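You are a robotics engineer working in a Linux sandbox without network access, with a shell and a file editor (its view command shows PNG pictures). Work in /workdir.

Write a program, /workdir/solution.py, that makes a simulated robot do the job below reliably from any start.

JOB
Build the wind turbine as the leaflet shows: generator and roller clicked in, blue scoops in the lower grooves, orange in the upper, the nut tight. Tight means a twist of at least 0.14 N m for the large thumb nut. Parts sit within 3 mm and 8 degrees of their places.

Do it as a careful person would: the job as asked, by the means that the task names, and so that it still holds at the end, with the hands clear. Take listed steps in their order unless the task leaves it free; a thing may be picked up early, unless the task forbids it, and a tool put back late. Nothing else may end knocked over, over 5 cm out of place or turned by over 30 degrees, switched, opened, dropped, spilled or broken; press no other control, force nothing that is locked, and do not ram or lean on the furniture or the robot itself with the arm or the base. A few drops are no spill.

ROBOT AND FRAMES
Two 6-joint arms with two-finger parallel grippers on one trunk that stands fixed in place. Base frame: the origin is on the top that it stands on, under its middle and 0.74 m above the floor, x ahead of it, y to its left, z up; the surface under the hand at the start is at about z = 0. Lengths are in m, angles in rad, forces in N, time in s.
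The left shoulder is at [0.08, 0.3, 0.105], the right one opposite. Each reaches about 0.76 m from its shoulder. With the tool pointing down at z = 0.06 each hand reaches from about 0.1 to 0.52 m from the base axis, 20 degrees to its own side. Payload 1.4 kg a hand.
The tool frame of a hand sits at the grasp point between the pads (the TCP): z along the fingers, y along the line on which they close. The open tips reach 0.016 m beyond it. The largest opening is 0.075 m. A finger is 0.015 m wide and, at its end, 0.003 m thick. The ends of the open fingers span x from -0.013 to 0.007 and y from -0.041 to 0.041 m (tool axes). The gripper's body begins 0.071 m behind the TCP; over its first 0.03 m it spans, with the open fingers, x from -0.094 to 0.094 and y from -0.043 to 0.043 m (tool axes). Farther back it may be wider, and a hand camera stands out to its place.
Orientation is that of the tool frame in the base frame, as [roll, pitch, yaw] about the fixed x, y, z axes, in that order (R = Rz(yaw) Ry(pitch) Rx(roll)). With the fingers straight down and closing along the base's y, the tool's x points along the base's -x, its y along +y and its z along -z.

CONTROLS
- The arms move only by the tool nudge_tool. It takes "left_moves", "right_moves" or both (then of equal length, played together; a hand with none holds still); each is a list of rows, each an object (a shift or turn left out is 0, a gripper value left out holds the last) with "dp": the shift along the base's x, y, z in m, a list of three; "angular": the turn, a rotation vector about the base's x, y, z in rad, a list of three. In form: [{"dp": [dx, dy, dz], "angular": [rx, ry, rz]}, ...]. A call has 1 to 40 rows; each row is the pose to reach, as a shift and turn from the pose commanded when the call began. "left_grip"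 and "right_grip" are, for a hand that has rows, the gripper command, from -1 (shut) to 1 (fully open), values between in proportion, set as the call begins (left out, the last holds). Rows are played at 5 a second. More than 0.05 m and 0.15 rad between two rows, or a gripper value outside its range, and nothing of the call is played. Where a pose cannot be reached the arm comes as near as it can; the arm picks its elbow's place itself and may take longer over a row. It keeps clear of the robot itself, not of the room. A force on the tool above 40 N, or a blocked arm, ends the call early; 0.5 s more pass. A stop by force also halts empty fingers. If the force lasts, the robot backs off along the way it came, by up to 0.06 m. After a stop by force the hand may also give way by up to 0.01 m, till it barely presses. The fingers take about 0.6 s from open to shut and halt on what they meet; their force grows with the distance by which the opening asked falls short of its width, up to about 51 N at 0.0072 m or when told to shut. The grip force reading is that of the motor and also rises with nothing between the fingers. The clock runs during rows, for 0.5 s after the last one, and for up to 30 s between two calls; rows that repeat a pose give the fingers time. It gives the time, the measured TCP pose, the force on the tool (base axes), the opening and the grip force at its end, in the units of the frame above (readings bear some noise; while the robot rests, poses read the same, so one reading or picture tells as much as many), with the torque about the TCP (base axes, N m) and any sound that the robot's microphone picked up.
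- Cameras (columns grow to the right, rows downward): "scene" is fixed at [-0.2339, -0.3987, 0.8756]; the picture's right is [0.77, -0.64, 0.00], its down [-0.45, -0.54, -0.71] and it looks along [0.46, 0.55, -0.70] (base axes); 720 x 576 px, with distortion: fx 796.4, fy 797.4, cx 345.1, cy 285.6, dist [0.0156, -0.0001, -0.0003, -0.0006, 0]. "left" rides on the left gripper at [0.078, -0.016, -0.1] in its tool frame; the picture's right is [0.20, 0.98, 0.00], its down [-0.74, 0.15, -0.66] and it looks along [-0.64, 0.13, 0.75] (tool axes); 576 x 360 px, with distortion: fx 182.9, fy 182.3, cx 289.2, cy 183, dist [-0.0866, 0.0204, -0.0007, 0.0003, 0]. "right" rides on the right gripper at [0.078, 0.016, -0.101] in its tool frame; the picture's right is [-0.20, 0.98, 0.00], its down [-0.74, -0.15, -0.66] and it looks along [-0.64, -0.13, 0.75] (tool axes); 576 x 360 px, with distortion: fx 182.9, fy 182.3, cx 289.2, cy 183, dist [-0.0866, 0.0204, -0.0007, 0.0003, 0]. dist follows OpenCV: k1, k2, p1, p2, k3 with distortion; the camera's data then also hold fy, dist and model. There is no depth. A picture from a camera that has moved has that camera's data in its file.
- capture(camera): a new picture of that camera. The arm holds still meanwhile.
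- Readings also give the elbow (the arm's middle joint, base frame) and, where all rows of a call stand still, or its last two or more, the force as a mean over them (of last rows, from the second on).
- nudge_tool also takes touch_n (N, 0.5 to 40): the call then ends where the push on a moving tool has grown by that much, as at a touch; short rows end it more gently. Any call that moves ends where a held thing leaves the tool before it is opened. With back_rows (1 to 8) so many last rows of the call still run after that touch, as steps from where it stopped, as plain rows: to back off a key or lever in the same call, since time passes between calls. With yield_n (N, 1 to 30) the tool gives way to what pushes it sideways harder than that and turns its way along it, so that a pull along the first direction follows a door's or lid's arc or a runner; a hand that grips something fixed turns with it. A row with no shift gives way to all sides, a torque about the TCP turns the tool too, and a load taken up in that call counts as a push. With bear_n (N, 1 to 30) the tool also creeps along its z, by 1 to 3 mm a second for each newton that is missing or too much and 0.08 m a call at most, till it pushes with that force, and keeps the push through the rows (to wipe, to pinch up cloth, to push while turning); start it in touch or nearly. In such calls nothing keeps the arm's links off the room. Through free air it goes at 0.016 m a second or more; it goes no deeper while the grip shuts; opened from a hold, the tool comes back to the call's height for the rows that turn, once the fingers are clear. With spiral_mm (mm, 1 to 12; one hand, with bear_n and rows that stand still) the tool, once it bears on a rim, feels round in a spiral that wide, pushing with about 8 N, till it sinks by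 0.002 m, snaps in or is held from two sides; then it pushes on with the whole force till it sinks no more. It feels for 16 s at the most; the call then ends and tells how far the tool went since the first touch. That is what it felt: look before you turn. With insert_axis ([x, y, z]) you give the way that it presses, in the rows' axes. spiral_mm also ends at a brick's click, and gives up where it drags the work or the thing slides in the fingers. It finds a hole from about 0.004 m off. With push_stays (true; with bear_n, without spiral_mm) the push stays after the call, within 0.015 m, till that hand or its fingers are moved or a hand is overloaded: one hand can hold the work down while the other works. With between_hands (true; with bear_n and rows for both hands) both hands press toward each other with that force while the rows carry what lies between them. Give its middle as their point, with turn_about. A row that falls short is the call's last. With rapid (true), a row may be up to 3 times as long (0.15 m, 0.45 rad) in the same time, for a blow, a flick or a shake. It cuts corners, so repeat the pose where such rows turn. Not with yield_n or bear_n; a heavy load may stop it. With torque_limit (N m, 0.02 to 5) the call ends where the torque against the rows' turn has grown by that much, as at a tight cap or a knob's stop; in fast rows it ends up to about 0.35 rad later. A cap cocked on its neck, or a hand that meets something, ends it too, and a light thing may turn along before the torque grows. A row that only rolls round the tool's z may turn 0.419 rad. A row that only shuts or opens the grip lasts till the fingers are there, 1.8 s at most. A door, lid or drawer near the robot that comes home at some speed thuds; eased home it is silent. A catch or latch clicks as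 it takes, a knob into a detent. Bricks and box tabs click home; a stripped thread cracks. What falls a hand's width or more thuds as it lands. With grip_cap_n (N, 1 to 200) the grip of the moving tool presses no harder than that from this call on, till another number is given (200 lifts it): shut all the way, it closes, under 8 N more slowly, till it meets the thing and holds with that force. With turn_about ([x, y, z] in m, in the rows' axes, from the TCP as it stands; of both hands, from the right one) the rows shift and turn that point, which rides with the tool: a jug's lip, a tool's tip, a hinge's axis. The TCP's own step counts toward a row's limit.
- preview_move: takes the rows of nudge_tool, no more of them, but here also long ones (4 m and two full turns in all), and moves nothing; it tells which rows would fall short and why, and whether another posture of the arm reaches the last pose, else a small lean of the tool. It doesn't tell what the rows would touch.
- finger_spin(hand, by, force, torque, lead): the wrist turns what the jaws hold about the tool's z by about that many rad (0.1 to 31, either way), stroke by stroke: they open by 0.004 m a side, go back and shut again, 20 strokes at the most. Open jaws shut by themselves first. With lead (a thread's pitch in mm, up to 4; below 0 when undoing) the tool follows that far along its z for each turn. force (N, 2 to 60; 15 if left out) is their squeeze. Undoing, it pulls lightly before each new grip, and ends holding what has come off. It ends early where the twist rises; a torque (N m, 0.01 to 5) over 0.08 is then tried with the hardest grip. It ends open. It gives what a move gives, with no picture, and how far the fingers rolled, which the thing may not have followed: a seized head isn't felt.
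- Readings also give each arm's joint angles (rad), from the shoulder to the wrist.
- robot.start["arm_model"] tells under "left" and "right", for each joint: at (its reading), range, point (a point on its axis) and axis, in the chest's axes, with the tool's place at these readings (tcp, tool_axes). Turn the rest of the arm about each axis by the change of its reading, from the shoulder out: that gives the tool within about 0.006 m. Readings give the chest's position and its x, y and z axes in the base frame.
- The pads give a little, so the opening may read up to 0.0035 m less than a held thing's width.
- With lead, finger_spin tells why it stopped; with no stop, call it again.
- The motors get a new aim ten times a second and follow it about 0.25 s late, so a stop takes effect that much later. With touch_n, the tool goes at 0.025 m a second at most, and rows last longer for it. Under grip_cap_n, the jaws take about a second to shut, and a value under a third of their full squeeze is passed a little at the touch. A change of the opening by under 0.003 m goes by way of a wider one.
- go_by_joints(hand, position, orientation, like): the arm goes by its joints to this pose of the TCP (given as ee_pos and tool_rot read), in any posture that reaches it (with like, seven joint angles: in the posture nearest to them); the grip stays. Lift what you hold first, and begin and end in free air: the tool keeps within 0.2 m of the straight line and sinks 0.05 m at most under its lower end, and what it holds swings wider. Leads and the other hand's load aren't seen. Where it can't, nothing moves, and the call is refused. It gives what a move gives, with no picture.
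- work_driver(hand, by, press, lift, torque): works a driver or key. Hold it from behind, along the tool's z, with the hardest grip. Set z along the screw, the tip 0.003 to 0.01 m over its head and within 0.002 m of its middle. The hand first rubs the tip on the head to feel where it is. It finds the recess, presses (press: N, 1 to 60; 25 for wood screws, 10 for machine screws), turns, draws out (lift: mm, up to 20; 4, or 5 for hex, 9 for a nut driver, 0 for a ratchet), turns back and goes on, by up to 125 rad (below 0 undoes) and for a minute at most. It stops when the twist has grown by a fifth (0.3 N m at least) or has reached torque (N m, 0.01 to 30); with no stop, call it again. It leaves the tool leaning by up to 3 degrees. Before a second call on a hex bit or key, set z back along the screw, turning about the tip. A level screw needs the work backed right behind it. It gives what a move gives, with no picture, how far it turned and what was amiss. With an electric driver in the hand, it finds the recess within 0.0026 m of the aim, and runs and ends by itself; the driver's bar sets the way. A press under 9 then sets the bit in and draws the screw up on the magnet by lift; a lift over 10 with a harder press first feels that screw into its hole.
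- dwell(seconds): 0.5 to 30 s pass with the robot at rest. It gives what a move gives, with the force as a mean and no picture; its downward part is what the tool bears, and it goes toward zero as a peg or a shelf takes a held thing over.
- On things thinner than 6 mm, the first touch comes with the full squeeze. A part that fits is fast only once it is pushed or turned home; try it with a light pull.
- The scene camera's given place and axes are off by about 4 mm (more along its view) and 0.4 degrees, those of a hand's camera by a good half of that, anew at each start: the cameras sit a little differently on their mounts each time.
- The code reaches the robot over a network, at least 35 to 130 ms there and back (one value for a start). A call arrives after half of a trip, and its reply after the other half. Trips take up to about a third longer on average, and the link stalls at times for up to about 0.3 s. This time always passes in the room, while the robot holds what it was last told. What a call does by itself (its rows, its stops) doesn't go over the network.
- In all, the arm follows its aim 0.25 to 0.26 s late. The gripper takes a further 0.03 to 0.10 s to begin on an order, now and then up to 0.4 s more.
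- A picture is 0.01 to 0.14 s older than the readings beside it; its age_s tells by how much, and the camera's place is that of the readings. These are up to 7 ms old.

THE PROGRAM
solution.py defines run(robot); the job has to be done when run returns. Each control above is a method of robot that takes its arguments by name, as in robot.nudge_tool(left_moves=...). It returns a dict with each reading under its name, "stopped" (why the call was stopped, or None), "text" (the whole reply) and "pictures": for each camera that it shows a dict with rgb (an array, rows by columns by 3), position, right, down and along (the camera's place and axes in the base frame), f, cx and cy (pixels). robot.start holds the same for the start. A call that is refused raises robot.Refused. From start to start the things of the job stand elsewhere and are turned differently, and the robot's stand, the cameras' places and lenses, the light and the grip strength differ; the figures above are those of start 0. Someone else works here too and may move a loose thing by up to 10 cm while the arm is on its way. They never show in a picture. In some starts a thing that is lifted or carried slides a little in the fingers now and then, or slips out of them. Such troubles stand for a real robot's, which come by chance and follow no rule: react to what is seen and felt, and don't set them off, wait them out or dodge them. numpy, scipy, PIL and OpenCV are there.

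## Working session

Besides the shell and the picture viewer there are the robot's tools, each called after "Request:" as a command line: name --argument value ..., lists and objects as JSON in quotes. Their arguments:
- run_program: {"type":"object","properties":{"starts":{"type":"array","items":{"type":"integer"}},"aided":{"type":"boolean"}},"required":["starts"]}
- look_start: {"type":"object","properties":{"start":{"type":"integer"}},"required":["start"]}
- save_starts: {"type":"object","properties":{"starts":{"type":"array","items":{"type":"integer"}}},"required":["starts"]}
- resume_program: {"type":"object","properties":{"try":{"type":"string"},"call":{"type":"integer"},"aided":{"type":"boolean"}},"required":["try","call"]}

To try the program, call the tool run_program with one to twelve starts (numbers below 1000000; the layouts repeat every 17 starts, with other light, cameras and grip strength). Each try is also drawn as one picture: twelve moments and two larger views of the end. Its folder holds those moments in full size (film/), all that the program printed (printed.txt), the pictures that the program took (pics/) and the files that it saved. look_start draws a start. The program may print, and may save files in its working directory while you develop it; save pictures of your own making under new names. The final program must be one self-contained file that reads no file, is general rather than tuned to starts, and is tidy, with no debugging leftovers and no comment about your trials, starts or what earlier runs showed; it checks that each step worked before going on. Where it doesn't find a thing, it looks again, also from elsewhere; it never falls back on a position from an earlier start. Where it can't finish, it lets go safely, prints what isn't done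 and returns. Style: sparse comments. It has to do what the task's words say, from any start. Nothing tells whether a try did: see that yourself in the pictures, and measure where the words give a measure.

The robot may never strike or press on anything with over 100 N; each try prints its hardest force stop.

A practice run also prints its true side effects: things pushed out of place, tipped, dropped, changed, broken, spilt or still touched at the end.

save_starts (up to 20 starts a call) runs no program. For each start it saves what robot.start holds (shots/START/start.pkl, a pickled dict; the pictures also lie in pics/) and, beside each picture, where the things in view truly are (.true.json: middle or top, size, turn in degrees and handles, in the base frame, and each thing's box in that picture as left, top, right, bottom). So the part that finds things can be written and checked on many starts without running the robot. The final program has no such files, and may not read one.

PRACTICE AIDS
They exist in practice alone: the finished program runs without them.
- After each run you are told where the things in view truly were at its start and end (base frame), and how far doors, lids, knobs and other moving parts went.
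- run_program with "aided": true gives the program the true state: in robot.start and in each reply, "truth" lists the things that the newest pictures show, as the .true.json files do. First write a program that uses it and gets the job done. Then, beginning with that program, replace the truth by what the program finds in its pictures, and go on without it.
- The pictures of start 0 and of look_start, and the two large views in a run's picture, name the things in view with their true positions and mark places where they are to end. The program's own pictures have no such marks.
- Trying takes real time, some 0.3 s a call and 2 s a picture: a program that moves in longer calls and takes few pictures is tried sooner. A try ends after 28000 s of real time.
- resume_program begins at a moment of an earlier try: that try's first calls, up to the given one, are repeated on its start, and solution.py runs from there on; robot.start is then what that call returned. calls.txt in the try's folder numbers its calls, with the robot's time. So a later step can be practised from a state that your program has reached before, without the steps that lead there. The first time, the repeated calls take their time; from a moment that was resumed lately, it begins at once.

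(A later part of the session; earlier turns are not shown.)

Request:
run_program --starts '[1,3,7,8,9,10,11,12,13,14,15,16]' --aided true

```text
start 1: the program ran to its end; ended at 1010 s after 721 calls; force stops 0; side effects: none; picture: runs/036_start1/film.png
truly, at the start (base frame, m): ball bearing middle [0.272, 0.067, 0.004], turned -53.0 degrees; drive wheel middle [0.157, 0.029, 0.007], turned -38.0 degrees; rotor plate middle [0.414, 0.321, 0.028], turned -73.0 degrees; blue scoop middle [0.185, -0.063, 0.026], turned 15.0 degrees; blue scoop middle [0.37, -0.075, 0.026], turned 123.0 degrees; blue scoop middle [0.264, 0.256, 0.026], turned -3.0 degrees; rotor plate middle [0.457, 0.149, 0.028], turned -160.0 degrees; orange scoop middle [0.273, 0.338, 0.026], turned -44.0 degrees; orange scoop middle [0.212, -0.116, 0.026], turned 49.0 degrees; orange scoop middle [0.442, -0.079, 0.026], turned 136.0 degrees; rotor disc middle [0.208, 0.442, 0.007], turned 156.0 degrees; generator middle [0.132, -0.116, 0.018], turned -60.0 degrees; drive roller middle [0.391, 0.009, 0.006], turned -84.0 degrees; large thumb nut middle [0.453, -0.003, 0.008], turned -56.0 degrees; axle keeper middle [0.395, -0.32, 0.005], turned -90.0 degrees; axle keeper middle [0.395, -0.26, 0.005], turned -90.0 degrees
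truly, at the end (base frame, m): rotor plate middle [0.345, 0.175, 0.086], turned -91.0 degrees; blue scoop middle [0.314, 0.182, 0.087], turned 147.0 degrees; blue scoop middle [0.353, 0.145, 0.087], turned -91.0 degrees; rotor plate middle [0.345, 0.175, 0.142], turned -151.0 degrees; orange scoop middle [0.323, 0.152, 0.143], turned -153.0 degrees; rotor disc middle [0.345, 0.175, 0.177], turned 72.0 degrees; generator middle [0.345, 0.14, 0.034], turned 48.0 degrees; large thumb nut middle [0.345, 0.175, 0.192], turned 4.0 degrees; wheel axle middle [0.285, -0.31, 0.022], turned -90.0 degrees; buggy chassis middle [0.455, -0.51, 0.028], turned -90.0 degrees; wheel axle middle [0.285, -0.23, 0.022], turned -90.0 degrees; axle keeper middle [0.395, -0.32, 0.005], turned -90.0 degrees; axle keeper middle [0.395, -0.26, 0.005], turned -90.0 degrees; roof panel middle [0.485, -0.688, 0.014], turned -90.0 degrees; twin cell holder middle [0.49, -0.31, 0.009], turned -90.0 degrees; bumper middle [0.395, -0.205, 0.007], turned -90.0 degrees
slid 1.9 11.2 [ 0.2  -0.18 -3.54  0.23 -1.08 -3.07]
real 1216 clicks 2
tries grbbwpbbbbbpooodn

start 3: the program ran to its end; ended at 489 s after 356 calls; force stops 0; side effects: none; picture: runs/036_start3/film.png
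truly, at the start (base frame, m): ball bearing middle [0.404, -0.166, 0.004], turned -41.0 degrees; drive wheel middle [0.229, 0.172, 0.007], turned 137.0 degrees; rotor plate middle [0.365, 0.173, 0.028], turned 131.0 degrees; blue scoop middle [0.087, 0.132, 0.026], turned 87.0 degrees; blue scoop middle [0.163, -0.138, 0.026], turned 25.0 degrees; blue scoop middle [0.256, -0.133, 0.026], turned -145.0 degrees; rotor plate middle [0.429, 0.001, 0.028], turned 94.0 degrees; orange scoop middle [0.375, -0.102, 0.026], turned -122.0 degrees; orange scoop middle [0.094, -0.032, 0.026], turned -33.0 degrees; orange scoop middle [0.38, -0.264, 0.026], turned -168.0 degrees; rotor disc middle [0.247, 0.341, 0.007], turned 22.0 degrees; generator middle [0.484, -0.263, 0.018], turned 86.0 degrees; drive roller middle [0.155, -0.065, 0.006], turned 120.0 degrees; large thumb nut middle [0.32, -0.121, 0.008], turned 35.0 degrees; solar battery middle [0.421, -0.368, 0.011], turned 90.0 degrees; bumper middle [0.345, -0.355, 0.007], turned -90.0 degrees
truly, at the end (base frame, m): rotor plate middle [0.295, 0.025, 0.086], turned 147.0 degrees; blue scoop middle [0.309, 0.188, 0.026], turned 30.0 degrees; blue scoop middle [0.317, 0.047, 0.087], turned 28.0 degrees; blue scoop middle [0.265, 0.033, 0.087], turned 148.0 degrees; rotor plate middle [0.429, 0.001, 0.028], turned 94.0 degrees; orange scoop middle [0.375, -0.102, 0.026], turned -122.0 degrees; orange scoop middle [0.094, -0.032, 0.026], turned -33.0 degrees; orange scoop middle [0.38, -0.264, 0.026], turned -168.0 degrees; rotor disc middle [0.247, 0.341, 0.007], turned 22.0 degrees; generator middle [0.295, -0.01, 0.034], turned -166.0 degrees; large thumb nut middle [0.32, -0.121, 0.008], turned 35.0 degrees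; wheel axle middle [0.235, -0.46, 0.022], turned -90.0 degrees; wheel axle middle [0.235, -0.38, 0.022], turned -90.0 degrees; axle keeper middle [0.345, -0.47, 0.005], turned -90.0 degrees; buggy chassis middle [0.405, -0.66, 0.028], turned -90.0 degrees; twin cell holder middle [0.44, -0.46, 0.009], turned -90.0 degrees
Trying again: a pose is out of reach.
Trying again: a pose is out of reach.
Trying again: a pose is out of reach.
Trying again: a pose is out of reach.
Trying again: a pose is out of reach.
STOPPED a pose is out of reach
real 729 clicks 2
tries grbwpbb

start 7: the program ran to its end; ended at 1104 s after 751 calls; force stops 0; side effects: none; picture: runs/036_start7/film.png
truly, at the start (base frame, m): ball bearing middle [0.21, -0.041, 0.004], turned 156.0 degrees; drive wheel middle [0.215, 0.314, 0.007], turned 29.0 degrees; rotor plate middle [0.202, 0.055, 0.028], turned 88.0 degrees; blue scoop middle [0.461, -0.098, 0.026], turned -180.0 degrees; blue scoop middle [0.145, -0.205, 0.026], turned 165.0 degrees; blue scoop middle [0.414, -0.174, 0.026], turned -62.0 degrees; rotor plate middle [0.446, 0.337, 0.028], turned -70.0 degrees; orange scoop middle [0.306, -0.023, 0.026], turned -118.0 degrees; orange scoop middle [0.26, -0.08, 0.026], turned 162.0 degrees; orange scoop middle [0.399, -0.116, 0.026], turned -112.0 degrees; rotor disc middle [0.23, 0.498, 0.007], turned 46.0 degrees; generator middle [0.403, -0.044, 0.018], turned 19.0 degrees; drive roller middle [0.283, -0.161, 0.006], turned -69.0 degrees; large thumb nut middle [0.429, 0.011, 0.008], turned 53.0 degrees; axle keeper middle [0.395, -0.31, 0.005], turned -90.0 degrees; bumper middle [0.395, -0.255, 0.007], turned -90.0 degrees
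truly, at the end (base frame, m): rotor plate middle [0.345, 0.125, 0.142], turned 91.0 degrees; blue scoop middle [0.315, 0.132, 0.087], turned 151.0 degrees; blue scoop middle [0.355, 0.095, 0.087], turned -91.0 degrees; rotor plate middle [0.345, 0.125, 0.086], turned -89.0 degrees; orange scoop middle [0.324, 0.103, 0.143], turned -148.0 degrees; orange scoop middle [0.335, 0.155, 0.143], turned 91.0 degrees; rotor disc middle [0.345, 0.125, 0.177], turned -38.0 degrees; generator middle [0.345, 0.09, 0.034], turned -89.0 degrees; large thumb nut middle [0.345, 0.125, 0.192], turned 78.0 degrees; wheel axle middle [0.285, -0.36, 0.022], turned -90.0 degrees; wheel axle middle [0.285, -0.28, 0.022], turned -90.0 degrees; axle keeper middle [0.395, -0.37, 0.005], turned -90.0 degrees; buggy chassis middle [0.455, -0.56, 0.028], turned -90.0 degrees; axle keeper middle [0.395, -0.31, 0.005], turned -90.0 degrees; bumper middle [0.395, -0.255, 0.007], turned -90.0 degrees; roof panel middle [0.485, -0.738, 0.014], turned -90.0 degrees
Trying again: the blue is not where it was.
real 1272 clicks 2
tries ggrbwpbbbpooodn

start 8: the program ran to its end; ended at 1924 s after 1115 calls; force stops 0; side effects: none; picture: runs/036_start8/film.png
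truly, at the start (base frame, m): ball bearing middle [0.466, 0.047, 0.004], turned -176.0 degrees; drive wheel middle [0.2, 0.172, 0.007], turned -72.0 degrees; rotor plate middle [0.427, 0.401, 0.028], turned -154.0 degrees; blue scoop middle [0.202, -0.145, 0.026], turned 13.0 degrees; blue scoop middle [0.173, 0.102, 0.026], turned 101.0 degrees; blue scoop middle [0.262, -0.064, 0.026], turned -81.0 degrees; rotor plate middle [0.479, 0.254, 0.028], turned -89.0 degrees; orange scoop middle [0.274, 0.225, 0.026], turned 162.0 degrees; orange scoop middle [0.279, 0.051, 0.026], turned -86.0 degrees; orange scoop middle [0.553, -0.094, 0.026], turned 75.0 degrees; rotor disc middle [0.26, 0.584, 0.007], turned 95.0 degrees; generator middle [0.219, 0.271, 0.018], turned -64.0 degrees; drive roller middle [0.434, -0.032, 0.006], turned 81.0 degrees; large thumb nut middle [0.373, 0.057, 0.008], turned -9.0 degrees; axle keeper middle [0.395, -0.27, 0.005], turned -90.0 degrees; axle keeper middle [0.395, -0.21, 0.005], turned -90.0 degrees
truly, at the end (base frame, m): rotor plate middle [0.345, 0.225, 0.086], turned 149.0 degrees; blue scoop middle [0.315, 0.233, 0.087], turned 151.0 degrees; blue scoop middle [0.354, 0.195, 0.087], turned -93.0 degrees; rotor plate middle [0.345, 0.225, 0.142], turned -133.0 degrees; orange scoop middle [0.458, 0.363, 0.009], turned 158.0 degrees; orange scoop middle [0.376, 0.226, 0.143], turned -13.0 degrees; orange scoop middle [0.328, 0.251, 0.143], turned 107.0 degrees; rotor disc middle [0.26, 0.584, 0.007], turned 95.0 degrees; generator middle [0.345, 0.19, 0.034], turned -148.0 degrees; large thumb nut middle [0.373, 0.057, 0.008], turned -9.0 degrees; wheel axle middle [0.285, -0.26, 0.022], turned -90.0 degrees; buggy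 chassis middle [0.455, -0.46, 0.028], turned -90.0 degrees; roof panel middle [0.485, -0.638, 0.014], turned -90.0 degrees; axle keeper middle [0.395, -0.27, 0.005], turned -90.0 degrees; wheel axle middle [0.285, -0.18, 0.022], turned -90.0 degrees; axle keeper middle [0.395, -0.21, 0.005], turned -90.0 degrees
slid 3.6 12.1 [ 0.13 -0.05 -1.34 -0.52  0.07 -0.82]
Trying again: the orange did not go in.
Trying again: no orange is in sight.
Trying again: no orange is in sight.
Trying again: no orange is in sight.
Trying again: no orange is in sight.
Trying again: no orange is in sight.
STOPPED no orange is in sight
real 2143 clicks 2
tries grbbwpbbbbbpoooooooooo

start 9: the program ran to its end; ended at 1198 s after 806 calls; force stops 0; side effects: none; picture: runs/036_start9/film.png
truly, at the start (base frame, m): ball bearing middle [0.045, -0.144, 0.004], turned -17.0 degrees; drive wheel middle [0.301, 0.207, 0.007], turned 81.0 degrees; rotor plate middle [0.201, -0.018, 0.028], turned -133.0 degrees; blue scoop middle [0.184, -0.154, 0.026], turned -151.0 degrees; blue scoop middle [0.43, 0.15, 0.026], turned 175.0 degrees; blue scoop middle [0.371, -0.174, 0.026], turned -178.0 degrees; rotor plate middle [0.471, 0.041, 0.028], turned -95.0 degrees; orange scoop middle [0.255, -0.19, 0.026], turned -43.0 degrees; orange scoop middle [0.431, -0.159, 0.026], turned -163.0 degrees; orange scoop middle [0.324, -0.267, 0.026], turned 76.0 degrees; rotor disc middle [0.462, 0.359, 0.007], turned 175.0 degrees; generator middle [0.203, 0.192, 0.018], turned -117.0 degrees; drive roller middle [0.447, -0.216, 0.006], turned 164.0 degrees; large thumb nut middle [0.355, -0.078, 0.008], turned 43.0 degrees; bumper middle [0.395, -0.305, 0.007], turned -90.0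 degrees; axle keeper middle [0.395, -0.36, 0.005], turned -90.0 degrees
truly, at the end (base frame, m): rotor plate middle [0.345, 0.075, 0.142], turned -150.0 degrees; blue scoop middle [0.315, 0.082, 0.087], turned 149.0 degrees; blue scoop middle [0.354, 0.045, 0.087], turned -91.0 degrees; rotor plate middle [0.345, 0.075, 0.086], turned -91.0 degrees; orange scoop middle [0.376, 0.068, 0.143], turned -27.0 degrees; orange scoop middle [0.324, 0.052, 0.143], turned -151.0 degrees; orange scoop middle [0.336, 0.105, 0.143], turned 90.0 degrees; rotor disc middle [0.345, 0.075, 0.177], turned 126.0 degrees; large thumb nut middle [0.345, 0.075, 0.192], turned 91.0 degrees; wheel axle middle [0.285, -0.33, 0.022], turned -90.0 degrees; axle keeper middle [0.395, -0.42, 0.005], turned -90.0 degrees; axle keeper middle [0.395, -0.36, 0.005], turned -90.0 degrees; buggy chassis middle [0.455, -0.61, 0.028], turned -90.0 degrees; bumper middle [0.395, -0.305, 0.007], turned -90.0 degrees; twin cell holder middle [0.49, -0.41, 0.009], turned -90.0 degrees; solar battery middle [0.471, -0.318, 0.011], turned 90.0 degrees
real 1355 clicks 2
tries grbwpbbbpooodn

start 10: the program ran to its end; ended at 249 s after 161 calls; force stops 0; side effects: none; picture: runs/036_start10/film.png
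truly, at the start (base frame, m): ball bearing middle [0.043, 0.074, 0.004], turned 162.0 degrees; drive wheel middle [0.216, 0.35, 0.007], turned -20.0 degrees; rotor plate middle [0.359, 0.274, 0.028], turned -18.0 degrees; blue scoop middle [0.419, -0.044, 0.026], turned 16.0 degrees; blue scoop middle [0.264, -0.007, 0.026], turned 111.0 degrees; blue scoop middle [0.305, -0.087, 0.026], turned -70.0 degrees; rotor plate middle [0.154, 0.062, 0.028], turned 143.0 degrees; orange scoop middle [0.391, -0.167, 0.026], turned 158.0 degrees; orange scoop middle [0.203, 0.191, 0.026], turned -178.0 degrees; orange scoop middle [0.276, -0.168, 0.026], turned -106.0 degrees; rotor disc middle [0.337, 0.47, 0.007], turned 152.0 degrees; generator middle [0.254, -0.097, 0.018], turned -101.0 degrees; drive roller middle [0.453, -0.089, 0.006], turned -58.0 degrees; large thumb nut middle [0.398, 0.117, 0.008], turned 33.0 degrees; solar battery middle [0.421, -0.268, 0.011], turned 90.0 degrees; axle keeper middle [0.345, -0.31, 0.005], turned -90.0 degrees
truly, at the end (base frame, m): ball bearing middle [0.043, 0.074, 0.004], turned 162.0 degrees; drive wheel middle [0.216, 0.35, 0.007], turned -20.0 degrees; rotor plate middle [0.359, 0.274, 0.028], turned -18.0 degrees; blue scoop middle [0.419, -0.044, 0.026], turned 16.0 degrees; blue scoop middle [0.264, -0.007, 0.026], turned 111.0 degrees; blue scoop middle [0.305, -0.087, 0.026], turned -70.0 degrees; rotor plate middle [0.154, 0.062, 0.028], turned 143.0 degrees; orange scoop middle [0.391, -0.167, 0.026], turned 158.0 degrees; orange scoop middle [0.203, 0.191, 0.026], turned -178.0 degrees; orange scoop middle [0.276, -0.168, 0.026], turned -106.0 degrees; rotor disc middle [0.337, 0.47, 0.007], turned 152.0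 degrees; generator middle [0.295, 0.09, 0.034], turned 7.0 degrees; drive roller middle [0.295, 0.09, 0.048], turned -58.0 degrees; large thumb nut middle [0.398, 0.117, 0.008], turned 33.0 degrees; wheel axle middle [0.235, -0.36, 0.022], turned -90.0 degrees; buggy chassis middle [0.405, -0.56, 0.028], turned -90.0 degrees
Trying again: there is no way to grasp the bearing.
Trying again: there is no way to grasp the bearing.
Trying again: there is no way to grasp the bearing.
Trying again: there is no way to grasp the bearing.
Trying again: there is no way to grasp the bearing.
STOPPED there is no way to grasp the bearing
real 437 clicks 2
tries gr

start 11: the program ran to its end; ended at 1121 s after 776 calls; force stops 0; side effects: none; picture: runs/036_start11/film.png
truly, at the start (base frame, m): ball bearing middle [0.168, -0.128, 0.004], turned -171.0 degrees; drive wheel middle [0.468, 0.233, 0.007], turned -30.0 degrees; rotor plate middle [0.292, 0.331, 0.028], turned -81.0 degrees; blue scoop middle [0.433, -0.004, 0.026], turned 94.0 degrees; blue scoop middle [0.274, 0.179, 0.026], turned 147.0 degrees; blue scoop middle [0.22, -0.049, 0.026], turned -76.0 degrees; rotor plate middle [0.449, 0.122, 0.028], turned 4.0 degrees; orange scoop middle [0.299, -0.016, 0.026], turned 34.0 degrees; orange scoop middle [0.391, 0.237, 0.026], turned -16.0 degrees; orange scoop middle [0.37, -0.146, 0.026], turned 36.0 degrees; rotor disc middle [0.388, 0.508, 0.007], turned -139.0 degrees; generator middle [0.322, 0.043, 0.018], turned 35.0 degrees; drive roller middle [0.246, 0.063, 0.006], turned 169.0 degrees; large thumb nut middle [0.21, 0.234, 0.008], turned 124.0 degrees; axle keeper middle [0.395, -0.32, 0.005], turned -90.0 degrees; axle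 keeper middle [0.395, -0.26, 0.005], turned -90.0 degrees
truly, at the end (base frame, m): rotor plate middle [0.345, 0.175, 0.142], turned -149.0 degrees; blue scoop middle [0.315, 0.18, 0.087], turned 155.0 degrees; blue scoop middle [0.357, 0.146, 0.087], turned -86.0 degrees; rotor plate middle [0.345, 0.175, 0.086], turned 35.0 degrees; orange scoop middle [0.376, 0.168, 0.143], turned -27.0 degrees; orange scoop middle [0.324, 0.151, 0.143], turned -151.0 degrees; orange scoop middle [0.336, 0.205, 0.143], turned 92.0 degrees; rotor disc middle [0.345, 0.175, 0.177], turned 162.0 degrees; generator middle [0.345, 0.14, 0.034], turned 107.0 degrees; large thumb nut middle [0.345, 0.175, 0.192], turned 136.0 degrees; wheel axle middle [0.285, -0.31, 0.022], turned -90.0 degrees; buggy chassis middle [0.455, -0.51, 0.028], turned -90.0 degrees; wheel axle middle [0.285, -0.23, 0.022], turned -90.0 degrees; axle keeper middle [0.395, -0.32, 0.005], turned -90.0 degrees; axle keeper middle [0.395, -0.26, 0.005], turned -90.0 degrees; roof panel middle [0.485, -0.688, 0.014], turned -90.0 degrees
Trying again: the roller is not where it was.
real 1339 clicks 2
tries grbbbbbwpbbbpooodn

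start 12: the program ran to its end; ended at 1046 s after 753 calls; force stops 0; side effects: none; picture: runs/036_start12/film.png
truly, at the start (base frame, m): ball bearing middle [0.157, 0.087, 0.004], turned -126.0 degrees; drive wheel middle [0.193, 0.208, 0.007], turned -169.0 degrees; rotor plate middle [0.437, 0.386, 0.028], turned -51.0 degrees; blue scoop middle [0.209, 0.053, 0.026], turned -97.0 degrees; blue scoop middle [0.394, -0.016, 0.026], turned 95.0 degrees; blue scoop middle [0.409, -0.094, 0.026], turned 96.0 degrees; rotor plate middle [0.476, 0.19, 0.028], turned -89.0 degrees; orange scoop middle [0.347, 0.047, 0.026], turned -40.0 degrees; orange scoop middle [0.499, 0.032, 0.026], turned 163.0 degrees; orange scoop middle [0.201, -0.099, 0.026], turned 34.0 degrees; rotor disc middle [0.277, 0.539, 0.007], turned -2.0 degrees; generator middle [0.332, -0.014, 0.018], turned -165.0 degrees; drive roller middle [0.08, 0.034, 0.006], turned -80.0 degrees; large thumb nut middle [0.313, -0.107, 0.008], turned -164.0 degrees; axle keeper middle [0.395, -0.32, 0.005], turned -90.0 degrees; axle keeper middle [0.395, -0.26, 0.005], turned -90.0 degrees
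truly, at the end (base frame, m): rotor plate middle [0.345, 0.175, 0.142], turned -36.0 degrees; blue scoop middle [0.353, 0.144, 0.087], turned -91.0 degrees; blue scoop middle [0.315, 0.182, 0.087], turned 149.0 degrees; rotor plate middle [0.345, 0.175, 0.086], turned -91.0 degrees; orange scoop middle [0.375, 0.164, 0.143], turned -35.0 degrees; orange scoop middle [0.322, 0.154, 0.143], turned -153.0 degrees; orange scoop middle [0.339, 0.205, 0.143], turned 83.0 degrees; rotor disc middle [0.345, 0.175, 0.177], turned -62.0 degrees; generator middle [0.345, 0.14, 0.034], turned -81.0 degrees; large thumb nut middle [0.345, 0.175, 0.192], turned -92.0 degrees; wheel axle middle [0.285, -0.31, 0.022], turned -90.0 degrees; buggy chassis middle [0.455, -0.51, 0.028], turned -90.0 degrees; roof panel middle [0.485, -0.688, 0.014], turned -90.0 degrees
real 1254 clicks 2
tries grbwpbbbpooodn

start 13: the program ran to its end; ended at 212 s after 150 calls; force stops 0; side effects: none; picture: runs/036_start13/film.png
truly, at the start (base frame, m): ball bearing middle [0.393, 0.048, 0.004], turned -120.0 degrees; drive wheel middle [0.162, 0.321, 0.007], turned 36.0 degrees; rotor plate middle [0.416, 0.316, 0.028], turned -100.0 degrees; blue scoop middle [0.12, -0.093, 0.026], turned -34.0 degrees; blue scoop middle [0.315, 0.289, 0.026], turned 88.0 degrees; blue scoop middle [0.397, -0.071, 0.026], turned 16.0 degrees; rotor plate middle [0.463, 0.159, 0.028], turned 149.0 degrees; orange scoop middle [0.493, -0.142, 0.026], turned 133.0 degrees; orange scoop middle [0.249, -0.022, 0.026], turned 80.0 degrees; orange scoop middle [0.311, 0.003, 0.026], turned -64.0 degrees; rotor disc middle [0.45, 0.509, 0.007], turned -24.0 degrees; generator middle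 [0.221, 0.129, 0.018], turned 176.0 degrees; drive roller middle [0.338, -0.074, 0.006], turned -144.0 degrees; large thumb nut middle [0.241, 0.251, 0.008], turned -105.0 degrees; axle keeper middle [0.395, -0.32, 0.005], turned -90.0 degrees; axle keeper middle [0.395, -0.26, 0.005], turned -90.0 degrees
truly, at the end (base frame, m): ball bearing middle [0.345, 0.175, 0.041], turned -121.0 degrees; drive wheel middle [0.162, 0.321, 0.007], turned 36.0 degrees; rotor plate middle [0.416, 0.316, 0.028], turned -100.0 degrees; blue scoop middle [0.12, -0.093, 0.026], turned -34.0 degrees; blue scoop middle [0.315, 0.289, 0.026], turned 88.0 degrees; blue scoop middle [0.397, -0.071, 0.026], turned 16.0 degrees; rotor plate middle [0.463, 0.159, 0.028], turned 149.0 degrees; orange scoop middle [0.493, -0.142, 0.026], turned 133.0 degrees; orange scoop middle [0.249, -0.022, 0.026], turned 80.0 degrees; orange scoop middle [0.311, 0.003, 0.026], turned -64.0 degrees; rotor disc middle [0.45, 0.509, 0.007], turned -24.0 degrees; generator middle [0.345, 0.14, 0.034], turned 175.0 degrees; drive roller middle [0.345, 0.14, 0.048], turned 156.0 degrees; large thumb nut middle [0.241, 0.251, 0.008], turned -105.0 degrees; wheel axle middle [0.285, -0.31, 0.022], turned -90.0 degrees; buggy chassis middle [0.455, -0.51, 0.028], turned -90.0 degrees
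  [144 t191.5] right hand out of reach, approached as far as the arm can: row 19 (row 19: 
Trying again: the arm stopped short (None).
  [145 t193.3] right hand out of reach, approached as far as the arm can: row 2 (row 2: th
Trying again: the arm stopped short (None).
  [146 t195.0] right hand out of reach, approached as far as the arm can: row 2 (row 2: th
Trying again: the arm stopped short (None).
  [147 t196.5] right hand out of reach, approached as far as the arm can: row 2 (row 2: th
Trying again: the arm stopped short (None).
  [148 t198.2] right hand out of reach, approached as far as the arm can: row 2 (row 2: th
Trying again: the arm stopped short (None).
  [149 t199.9] right hand out of reach, approached as far as the arm can: row 2 (row 2: th
STOPPED the arm stopped short (None)
real 353 clicks 2
tries grb

start 14: the program ran to its end; ended at 1143 s after 774 calls; force stops 0; side effects: none; picture: runs/036_start14/film.png
truly, at the start (base frame, m): ball bearing middle [0.418, -0.199, 0.004], turned -91.0 degrees; drive wheel middle [0.239, 0.244, 0.007], turned 17.0 degrees; rotor plate middle [0.413, 0.257, 0.028], turned -92.0 degrees; blue scoop middle [0.076, -0.03, 0.026], turned -94.0 degrees; blue scoop middle [0.131, -0.001, 0.026], turned -60.0 degrees; blue scoop middle [0.232, -0.066, 0.026], turned -56.0 degrees; rotor plate middle [0.421, 0.119, 0.028], turned -90.0 degrees; orange scoop middle [0.336, -0.106, 0.026], turned -120.0 degrees; orange scoop middle [0.222, 0.05, 0.026], turned -149.0 degrees; orange scoop middle [0.204, 0.128, 0.026], turned 99.0 degrees; rotor disc middle [0.222, 0.364, 0.007], turned 26.0 degrees; generator middle [0.07, 0.077, 0.018], turned -138.0 degrees; drive roller middle [0.155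, 0.212, 0.006], turned 68.0 degrees; large thumb nut middle [0.434, -0.077, 0.008], turned 84.0 degrees; solar battery middle [0.421, -0.268, 0.011], turned 90.0 degrees; axle keeper middle [0.345, -0.31, 0.005], turned -90.0 degrees
truly, at the end (base frame, m): rotor plate middle [0.295, 0.125, 0.142], turned -151.0 degrees; blue scoop middle [0.265, 0.13, 0.087], turned 152.0 degrees; blue scoop middle [0.305, 0.095, 0.087], turned -86.0 degrees; rotor plate middle [0.295, 0.125, 0.086], turned -88.0 degrees; orange scoop middle [0.325, 0.117, 0.143], turned -32.0 degrees; orange scoop middle [0.273, 0.102, 0.143], turned -151.0 degrees; orange scoop middle [0.287, 0.155, 0.143], turned 89.0 degrees; rotor disc middle [0.295, 0.125, 0.177], turned -35.0 degrees; generator middle [0.295, 0.09, 0.034], turned -174.0 degrees; large thumb nut middle [0.295, 0.125, 0.192], turned 133.0 degrees; wheel axle middle [0.235, -0.36, 0.022], turned -90.0 degrees; axle keeper middle [0.345, -0.37, 0.005], turned -90.0 degrees; wheel axle middle [0.235, -0.28, 0.022], turned -90.0 degrees; buggy chassis middle [0.405, -0.56, 0.028], turned -90.0 degrees; axle keeper middle [0.345, -0.31, 0.005], turned -90.0 degrees; twin cell holder middle [0.44, -0.36, 0.009], turned -90.0 degrees
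real 1368 clicks 2
tries grbwpbbbpooodn

start 15: the program ran to its end; ended at 1263 s after 877 calls; force stops 0; side effects: none; picture: runs/036_start15/film.png
truly, at the start (base frame, m): ball bearing middle [0.3, 0.137, 0.004], turned 80.0 degrees; drive wheel middle [0.231, 0.145, 0.007], turned -42.0 degrees; rotor plate middle [0.397, 0.545, 0.028], turned 98.0 degrees; blue scoop middle [0.621, 0.004, 0.026], turned 168.0 degrees; blue scoop middle [0.407, 0.054, 0.026], turned 68.0 degrees; blue scoop middle [0.248, 0.248, 0.026], turned 162.0 degrees; rotor plate middle [0.468, 0.295, 0.028], turned -66.0 degrees; orange scoop middle [0.162, 0.28, 0.026], turned -37.0 degrees; orange scoop middle [0.259, 0.346, 0.026], turned 114.0 degrees; orange scoop middle [0.513, 0.086, 0.026], turned -106.0 degrees; rotor disc middle [0.177, 0.465, 0.007], turned 164.0 degrees; generator middle [0.161, 0.334, 0.018], turned -68.0 degrees; drive roller middle [0.371, -0.011, 0.006], turned -159.0 degrees; large thumb nut middle [0.346, 0.076, 0.008], turned 60.0 degrees; axle keeper middle [0.395, -0.22, 0.005], turned -90.0 degrees; buggy chassis middle [0.455, -0.41, 0.028], turned -90.0 degrees
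truly, at the end (base frame, m): rotor plate middle [0.345, 0.275, 0.142], turned 86.0 degrees; blue scoop middle [0.314, 0.275, 0.087], turned 163.0 degrees; blue scoop middle [0.361, 0.248, 0.087], turned -75.0 degrees; rotor plate middle [0.345, 0.275, 0.086], turned -76.0 degrees; orange scoop middle [0.323, 0.254, 0.143], turned -154.0 degrees; rotor disc middle [0.345, 0.275, 0.177], turned 81.0 degrees; generator middle [0.345, 0.24, 0.034], turned -164.0 degrees; large thumb nut middle [0.345, 0.275, 0.192], turned 145.0 degrees; buggy chassis middle [0.455, -0.41, 0.028], turned -90.0 degrees; roof panel middle [0.485, -0.588, 0.014], turned -90.0 degrees; wheel axle middle [0.285, -0.21, 0.022], turned -90.0 degrees; panel rest middle [0.485, -0.588, 0.006], turned -90.0 degrees; axle keeper middle [0.395, -0.22, 0.005], turned -90.0 degrees
Trying again: the blue did not go in.
real 1473 clicks 2
tries grbwpbbbbbbbbbbbpooodn

start 16: the program ran to its end; ended at 1058 s after 725 calls; force stops 0; side effects: none; picture: runs/036_start16/film.png
truly, at the start (base frame, m): ball bearing middle [0.208, 0.478, 0.004], turned -49.0 degrees; drive wheel middle [0.44, 0.743, 0.007], turned -159.0 degrees; rotor plate middle [0.438, 0.615, 0.028], turned -87.0 degrees; blue scoop middle [0.366, 0.33, 0.026], turned -96.0 degrees; blue scoop middle [0.292, 0.329, 0.026], turned -30.0 degrees; blue scoop middle [0.444, 0.318, 0.026], turned -82.0 degrees; rotor plate middle [0.48, 0.49, 0.028], turned -87.0 degrees; orange scoop middle [0.307, 0.378, 0.026], turned 29.0 degrees; orange scoop middle [0.269, 0.217, 0.026], turned 30.0 degrees; orange scoop middle [0.431, 0.166, 0.026], turned -49.0 degrees; rotor disc middle [0.168, 0.655, 0.007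], turned -27.0 degrees; generator middle [0.161, 0.381, 0.018], turned -114.0 degrees; drive roller middle [0.133, 0.165, 0.006], turned 36.0 degrees; large thumb nut middle [0.331, 0.227, 0.008], turned 137.0 degrees; buggy chassis middle [0.455, -0.21, 0.028], turned -90.0 degrees; roof panel middle [0.485, -0.388, 0.014], turned -90.0 degrees
truly, at the end (base frame, m): rotor plate middle [0.345, 0.475, 0.142], turned -150.0 degrees; blue scoop middle [0.356, 0.445, 0.087], turned -86.0 degrees; blue scoop middle [0.314, 0.48, 0.087], turned 154.0 degrees; rotor plate middle [0.345, 0.475, 0.086], turned -87.0 degrees; orange scoop middle [0.324, 0.452, 0.143], turned -152.0 degrees; orange scoop middle [0.376, 0.468, 0.143], turned -30.0 degrees; rotor disc middle [0.345, 0.475, 0.177], turned -63.0 degrees; generator middle [0.345, 0.44, 0.034], turned 127.0 degrees; large thumb nut middle [0.345, 0.475, 0.192], turned -126.0 degrees; roof panel middle [0.485, -0.388, 0.014], turned -90.0 degrees
real 1277 clicks 2
tries grbbwpbbbpooodn
```

```bash
cd /workdir; echo == 3; sed -n '/SAVED s7 /,$p' runs/036_start3/v.txt | cut -c1-140 | head -14; echo == 13; sed -n '/SAVED s3 /,$p' runs/036_start13/v.txt | cut -c1-220 | head -9; echo == 8;  sed -n '/SAVED s11 /,$p' runs/036_start8/v.txt | grep -v ODD | cut -c1-140 | head -34
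```

```text
== 3
SAVED s7 at call 328 t446.1
plan blue 6.0 left [ 96. 134.] tilt 0 arc -22 spot None
  [332 t457.4] look (908, 983) 2.1s ODD generator(-0.6 1.9 -0.1)
   sink 2.0 1.3 2.3 1.9
closed [0.8  0.33 0.43] gap 4.5
  [341 t468.7] look (263, 300) 0.7s ODD generator(-0.6 1.9 -0.1)
Trying again: a pose is out of reach.
Trying again: a pose is out of reach.
Trying again: a pose is out of reach.
Trying again: a pose is out of reach.
Trying again: a pose is out of reach.
STOPPED a pose is out of reach
SAVED end at call 341 t468.7
   sink 1.9 1.6 2.1 2.4 2.6 4.1 8.6
== 13
SAVED s3 at call 136 t169.3
plan wheel 10.1 right [169. 327.] tilt 45 arc -168 spot [216. 144.   0.]
plan wheel 10.0 right [167. 325.] tilt 45 arc -156 spot [201. 131.   0.]
  [144 t191.5] right hand out of reach, approached as far as the arm can: row 19 (row 19: the arm would meet the other arm; short by 0.004 m and 0.017 rad)
Trying again: the arm stopped short (None).
plan wheel 10.0 right [167. 325.] tilt 45 arc -156 spot [201. 131.   0.]
  [145 t193.3] right hand out of reach, approached as far as the arm can: row 2 (row 2: the arm would meet the other arm; short by 0.008 m and 0.035 rad)
Trying again: the arm stopped short (None).
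plan wheel 10.0 right [167. 325.] tilt 45 arc -156 spot [201. 131.   0.]
== 8
SAVED s11 at call 659 t825.9
Trying again: no orange is in sight.
Trying again: no orange is in sight.
Trying again: no orange is in sight.
Trying again: no orange is in sight.
Trying again: no orange is in sight.
STOPPED no orange is in sight
SAVED end at call 1114 t1916.9
real 2143 clicks 2
```

```bash
cd /workdir && echo == 15;  sed -n '/SAVED s7 /,/SAVED s8/p' runs/036_start15/v.txt | grep -v "ODD\|sink" | cut -c1-120 | head -34; echo == 1; sed -n '/SAVED s5 /,/SAVED s8/p' runs/036_start1/v.txt | grep -v "ODD\|sink" | cut -c1-120;  echo == 11; sed -n '/SAVED s2 /,/SAVED s3/p' runs/036_start11/v.txt | grep -v "ODD\|sink" | cut -c1-120
```

```text
== 15
SAVED s7 at call 437 t553.4
plan blue 9.6 left [624.  21.] tilt 52 arc 27 spot [460. 300.   0.]
closed [ 0.3   0.09 -0.76] gap 4.0
plan blue 3.0 left [464. 297.] tilt 7 arc 18 spot None
closed [ 0.71  1.27 -0.56] gap 4.6
[487] blue lined off -0.3 -0.1 12 | err 0.1 -0.7 0.9 | foot 72 tilt 0 (0.5) | F 6.4 1 2.6
[503] blue entered off 0.1 -0.1 -0.8 | err 0.3 0.2 0.1 | foot 60 tilt 1 (0.8) | F 2.4 0.1 9.4
let go blue False [ 0.03 -0.08 -0.82  0.37  0.22 -0.01]
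[507] done blue est 21 21.1 60 lean 0.2 -0.6 | err -0.3 0.2 -0.9 | z 61 113 yaw 44.0 tilt 0
SAVED s8 at call 507 t650.3
== 1
SAVED s5 at call 240 t294.1
plan blue 1.8 left [382. -65.] tilt 40 arc 9 spot None
closed [ 1.25 -0.16 -1.01] gap 4.0
[258] blue lined off -1.6 1.2 11.6 | err -0.5 -0.1 0.6 | foot 71 tilt 0 (0.1) | F 0.4 0.5 1
[271] blue entered off -0.1 -0.3 0.2 | err -0.1 0.5 0.1 | foot 60 tilt 0 (0.2) | F -1 0.1 8.1
let go blue False [ 0.05 -0.19  1.39  0.16 -0.11 -1.77]
[275] done blue est -26.2 14.4 61.4 lean -0.6 -0.1 | err -0.2 -0.3 0.3 | z 61 113 yaw 148.0 tilt 0
SAVED s6 at call 275 t340.7
plan blue 2.4 left [266. 251.] tilt 7 arc 18 spot None
closed [ 0.45 -1.29  0.52] gap 4.0
  [291] found orange [ 222. -119.] (3.1 3.1 0 -0.4)
slid 1.9 11.2 [ 0.2  -0.18 -3.54  0.23 -1.08 -3.07]
[294] blue lined off -0.1 0.9 13.6 | err -0.5 -0.7 -3.1 | foot 77 tilt 0 (0.2) | F -7.1 3.2 -3.3
[310] blue entered off 0.5 -0.3 -1.9 | err 0.2 -2 -3.5 | foot 61 tilt 1 (0.4) | F 0.4 0 1.9
let go blue False [0.19 0.18 0.68 0.27 1.32 0.96]
[314] done blue est -0.3 -30.3 61 lean 0.7 0.5 | err -0 0 -0.1 | z 61 113 yaw -89.0 tilt 0
SAVED s7 at call 314 t393.1
plan blue 2.9 left [191. -68.] tilt 7 arc 18 spot None
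closed [ 0.21 -0.73 -0.1 ] gap 4.4
[333] blue lined off -0.8 -0.4 12 | err 0.4 -0 0.5 | foot 72 tilt 1 (0.5) | F 6.9 -2 1.1
[343] blue entered off -0.7 0.4 4.8 | err 0.4 0.7 -0.7 | foot 65 tilt 2 (0.5) | F 4.2 -1.4 8
[346] blue lined off -0.2 -0 14 | err 0.7 0.2 -0.5 | foot 74 tilt 1 (1.2) | F -6.3 2.7 -3.2
[357] blue entered off -1.5 -0.5 5.8 | err 0.5 0.6 0.3 | foot 66 tilt 1 (1.2) | F 3.9 -0.8 9.9
[360] blue lined off 1 0.8 13.7 | err 1.2 0.1 0.2 | foot 74 tilt 1 (0.6) | F -7.3 1.8 -3.5
[377] blue entered off 0.7 0.9 -0.6 | err 0.2 0.2 -0.1 | foot 60 tilt 1 (0.3) | F 4.3 -0.9 9.8
let go blue False [ 0.01 -0.11 -0.1   0.84 -0.76  0.14]
[381] done blue est 26 14.5 60.4 lean -0.8 -1.2 | err -0.8 -0.3 -0.5 | z 61 113 yaw 29.0 tilt 0
SAVED s8 at call 381 t459.9
== 11
SAVED s2 at call 96 t132.7
plan bearing 1.6 left [ 166. -127.] tilt 45 arc 12 spot None
closed [ 1.72  0.31 -0.34] gap 20.7
[116] bearing lined off 0.7 0.3 168 | err -1.3 0.3 0 | foot 205 tilt 1 (0.1) | F -0.3 0.6 -3
[127] bearing entered off -0.2 -0.2 158.9 | err -1.2 -0.2 -1.1 | foot 197 tilt 2 (0.5) | F -2.1 3.6 10.1
[131] bearing lined off 0.2 0.6 167.8 | err -1.8 -0.4 -0.2 | foot 204 tilt 3 (0.2) | F -3.4 2.5 -5.2
[141] bearing entered off -0.2 0.4 159.1 | err -1.1 0.3 -0.8 | foot 196 tilt 4 (0.6) | F 0.1 1.8 10.1
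[144] bearing lined off 0.2 0 166.7 | err -0.8 0 -0.3 | foot 203 tilt 4 (0.6) | F -0.6 -0.5 -3.6
[154] bearing entered off 0.7 -0.7 160.1 | err -1.4 0.3 -0.9 | foot 197 tilt 4 (0.9) | F -0.5 0 8.2
[157] bearing lined off 0.3 -0.1 168.3 | err -0.7 -0.1 0.4 | foot 204 tilt 4 (0.3) | F -2.6 2.5 -5.5
[169] bearing entered off 0.1 -0.7 158.7 | err -0.9 0.3 -1.3 | foot 196 tilt 5 (0.3) | F -2.7 2.6 10.7
[172] bearing lined off 0.2 -0.2 168.3 | err -0.8 0.8 0.4 | foot 204 tilt 5 (0.1) | F 0.9 -1.8 -4.1
[189] bearing entered off -0.3 0.5 151.5 | err -0.3 0.5 -0.5 | foot 187 tilt 6 (1.1) | F 1.6 -0.1 3.1
[190] bearing lowered off -0.2 0.5 65.8 | err -0.2 0.5 -0.2 | foot 102 tilt 5 (0.2) | F 1.1 0.6 3.2
let go bearing False [-0.01  0.01  0.02  0.05 -0.04  0.  ]
[194] done bearing est 0 0 37 lean -0 0.1 | err 0 0 0 | z 37 45 yaw -122.0 tilt 0
SAVED s3 at call 194 t227.2
```

```bash
cd /workdir && echo == 15;  sed -n '/SAVED s5 /,/SAVED s7/p' runs/036_start15/v.txt | grep -v "ODD\|sink" | cut -c1-110 | head -32; echo == 8;  sed -n '/SAVED s9 /,/SAVED s11/p' runs/036_start8/v.txt | grep -v "sink" | cut -c1-110 | grep -v "ODD [^o]"| head -40
```

```text
== 15
SAVED s5 at call 226 t310.8
plan blue 2.4 left [417.  57.] tilt 40 arc 24 spot None
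  [230] found plate [395. 552.] (-2.2 6.6 0 0.1)
closed [ 0.88 -1.46  0.53] gap 4.0
[245] blue lined off -1 1.6 11 | err -0.8 0.1 0.4 | foot 71 tilt 0 (0.4) | F -1.8 1.7 0.2
[259] blue entered off -0.2 0.1 -0 | err -1.2 -0.6 0.3 | foot 60 tilt 1 (0.7) | F -3.7 0.6 12.2
let go blue False [0.2  0.22 0.54 0.29 0.75 0.05]
[263] done blue est -26.3 14.8 61 lean 0.5 -0.1 | err -0.6 -0.1 0.1 | z 61 113 yaw 148.0 tilt 0
SAVED s6 at call 263 t364.3
plan blue 3.0 left [251. 262.] tilt 40 arc -36 spot None
closed [ 1.49 -0.27 -1.12] gap 4.0
  [277] found orange [523.  80.] (8.1 2.6 0 120.8)
[283] blue lined off -1.6 -0 12.6 | err -1.5 -2.1 1.1 | foot 72 tilt 2 (0.4) | F 1.7 -2.6 1.8
[295] blue entered off 2.2 -0.2 5 | err -0.9 -2.2 -0.5 | foot 65 tilt 3 (0.8) | F 0.7 -3.1 9.6
[298] blue lined off -0.9 -0.4 13.7 | err -0.5 -1.7 1.2 | foot 73 tilt 2 (0.8) | F -3.3 4.4 -4
[309] blue entered off 2.2 0.3 6.3 | err -1.7 -1.2 -0.1 | foot 66 tilt 3 (1.4) | F 1.4 -2.6 8.4
[312] blue lined off -0.1 1.3 13.6 | err -0.5 -1.8 1.1 | foot 72 tilt 2 (0.6) | F -1.1 -1 -3.5
[323] blue entered off 0.9 1.2 6.1 | err -1.4 -2.7 0.6 | foot 66 tilt 2 (0.5) | F 1.6 -2.3 8.6
[326] blue lined off -1.1 0.5 12.6 | err -1.2 -2.4 1.1 | foot 71 tilt 2 (0.7) | F 1.7 0.8 -1.9
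[336] blue entered off 1.7 -1 4.9 | err -1.4 -1.8 1.4 | foot 64 tilt 3 (0.7) | F 2.6 -3.4 4.6
[339] blue lined off -1.3 1.4 11.9 | err -1.9 -2.4 1.6 | foot 70 tilt 3 (1.2) | F 0.6 -1.4 -0.1
[349] blue entered off 1.5 1.6 6.9 | err -1.7 -1.5 0.8 | foot 66 tilt 5 (2.6) | F 2.8 -2.6 8.8
[352] blue lined off 0.5 -0.5 12.4 | err -0.8 -2.3 1 | foot 71 tilt 3 (1.0) | F -3.8 2.1 -3.5
[360] blue entered off 0.5 -0 6.7 | err -1.5 -2.1 0.2 | foot 66 tilt 3 (1.3) | F -2.1 0.3 7.4
[363] blue lined off -0.5 -1.3 13.4 | err -1.8 -2 0.9 | foot 72 tilt 2 (0.7) | F 3.8 -2.3 2.1
[373] blue entered off 0.8 -1.7 6.1 | err -2.1 -2.2 -0.1 | foot 66 tilt 3 (1.7) | F 2.9 -2.6 7.6
[376] blue lined off 0.9 1.5 12.6 | err -1.3 -2.2 1.1 | foot 71 tilt 2 (0.7) | F -3.9 1.1 -1.7
[385] blue entered off 3.3 2.7 6.7 | err -2.1 -2.2 0.3 | foot 66 tilt 3 (1.2) | F 2.2 -1.9 9.6
  [389] found orange [505.  96.] (1.1 8.1 0 4.2)
Trying again: the blue did not go in.
plan blue 2.6 left [442.  32.] tilt 40 arc -21 spot None
closed [-0.38  0.61 -0.71] gap 5.0
== 8
SAVED s9 at call 437 t566.6
plan orange 2.6 left [276.  56.] tilt 20 arc 7 spot None
closed [ 0.33 -0.12 -1.06] gap 3.6
[456] orange lined off -0.3 1 12.6 | err 0.6 0.3 -0.1 | foot 129 tilt 0 (0.5) | F 5.1 -1.1 3.9
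[474] orange entered off 1.2 -0.1 -1.1 | err -0.2 -0.7 -0.8 | foot 116 tilt 1 (1.1) | F 1.7 0.3 13.1
let go orange False [ 0.09  0.18  0.37 -0.87  0.36  3.73]
[478] done orange est 25.6 -15 116.6 lean 0.3 0.6 | err -0.2 -0.7 -0.5 | z 117 169 yaw -28.0 tilt 0
SAVED s10 at call 478 t611.8
plan orange 2.8 left [283. 240.] tilt 40 arc 9 spot None
closed [-0.26  0.25 -0.42] gap 4.0
[498] orange lined off -0.5 -0.9 12.6 | err 0 -0.5 0.5 | foot 128 tilt 0 (0.2) | F -2.4 3.3 -2.8
[509] orange entered off 1.7 1 6 | err -0.2 -0.9 -0.2 | foot 122 tilt 2 (1.6) | F 1.6 -3.1 9.2
[512] orange lined off -2.3 -0.3 12.9 | err -0.5 -0.8 -0.2 | foot 128 tilt 1 (0.7) | F -0.6 -1.1 -3
[523] orange entered off -0.1 -0.9 6 | err -1.2 -1.4 -0.2 | foot 122 tilt 1 (0.8) | F 0.3 -3.5 8.5
[526] orange lined off 0.2 -0 12.4 | err -0.4 -0.7 0.2 | foot 128 tilt 1 (0.3) | F 3 -2.6 2.5
[537] orange entered off 1.9 2.9 5.3 | err -1.1 -0.1 -0.9 | foot 121 tilt 3 (1.5) | F 0.2 -3 10.9
[540] orange lined off 0.1 -0.6 12.9 | err -0.6 -0.4 0.8 | foot 128 tilt 2 (0.4) | F -2.8 2.8 -4.6
[549] orange entered off 1 -0.9 6.3 | err -1.3 -0.8 0 | foot 122 tilt 2 (0.9) | F 2.2 -3.6 8.3
  [552 t697.9] look (355, 491) 0.7s ODD orange(5.1 -1.6 0.3 -13.5)
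[552] orange lined off -2.1 1.5 12.2 | err -1.5 -1.3 0 | foot 127 tilt 2 (0.5) | F 3.9 -2.2 4.5
[563] orange entered off 1.6 1.9 5.3 | err -0.4 -0.7 -0.7 | foot 121 tilt 3 (1.3) | F -0.3 -2.7 10
[566] orange lined off 0.1 1.4 13.6 | err -0.6 -0.6 0.4 | foot 129 tilt 2 (1.2) | F -3.7 3.7 -4.9
[575] orange entered off 0.3 -0.5 6.1 | err -1.3 -0.7 -0.2 | foot 122 tilt 2 (1.4) | F 1.1 -2.6 8.4
[578] orange lined off -1.2 -1.3 12.3 | err -0.8 0.1 0.2 | foot 128 tilt 1 (0.4) | F 1.9 -4.2 2.4
[587] orange entered off -1.5 -2 5.5 | err -1.2 -0.4 -0.6 | foot 122 tilt 2 (0.9) | F 1.1 -2.5 9.3
[590] orange lined off 0.6 3.4 12 | err 0.1 -0.5 -0.2 | foot 127 tilt 2 (0.6) | F -3.5 2.1 -4.7
[599] orange entered off 1.5 1.5 6.3 | err -0.7 -0.6 0 | foot 122 tilt 2 (1.3) | F 2.1 -1.9 8.2
  [603 t751.0] look (548, 633) 1.2s ODD orange(5.2 -3.5 0.4 -16.7)
  [624 t771.6] look (0, 0) 0.2s ODD orange(18.8 39.6 17 21.9 tilt 90/0.0)
Trying again: the orange did not go in.
plan orange 3.7 left [568. -90.] tilt 52 arc 42 spot None
closed [ 2.44  0.4  -0.4 ] gap 3.2
[639] orange lined off -0.6 0.6 12.3 | err -0.8 -0.5 0.5 | foot 128 tilt 0 (0.5) | F 2.1 3.3 3
[655] orange entered off 1.6 0.6 -0.7 | err 0.1 0.4 -0.6 | foot 116 tilt 1 (1.1) | F -4.3 1.3 9.3
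  [659 t825.9] look (578, 779) 1.5s ODD orange(5 11.4 0.4 7.6)
let go orange False [  0.65   0.86   0.77  -1.58   3.35 -10.79]
[659] done orange est -12 27.7 117 lean 3.2 0.6 | err -2.2 -0.2 0.5 | z 117 169 yaw 107.0 tilt 0
SAVED s11 at call 659 t825.9
```

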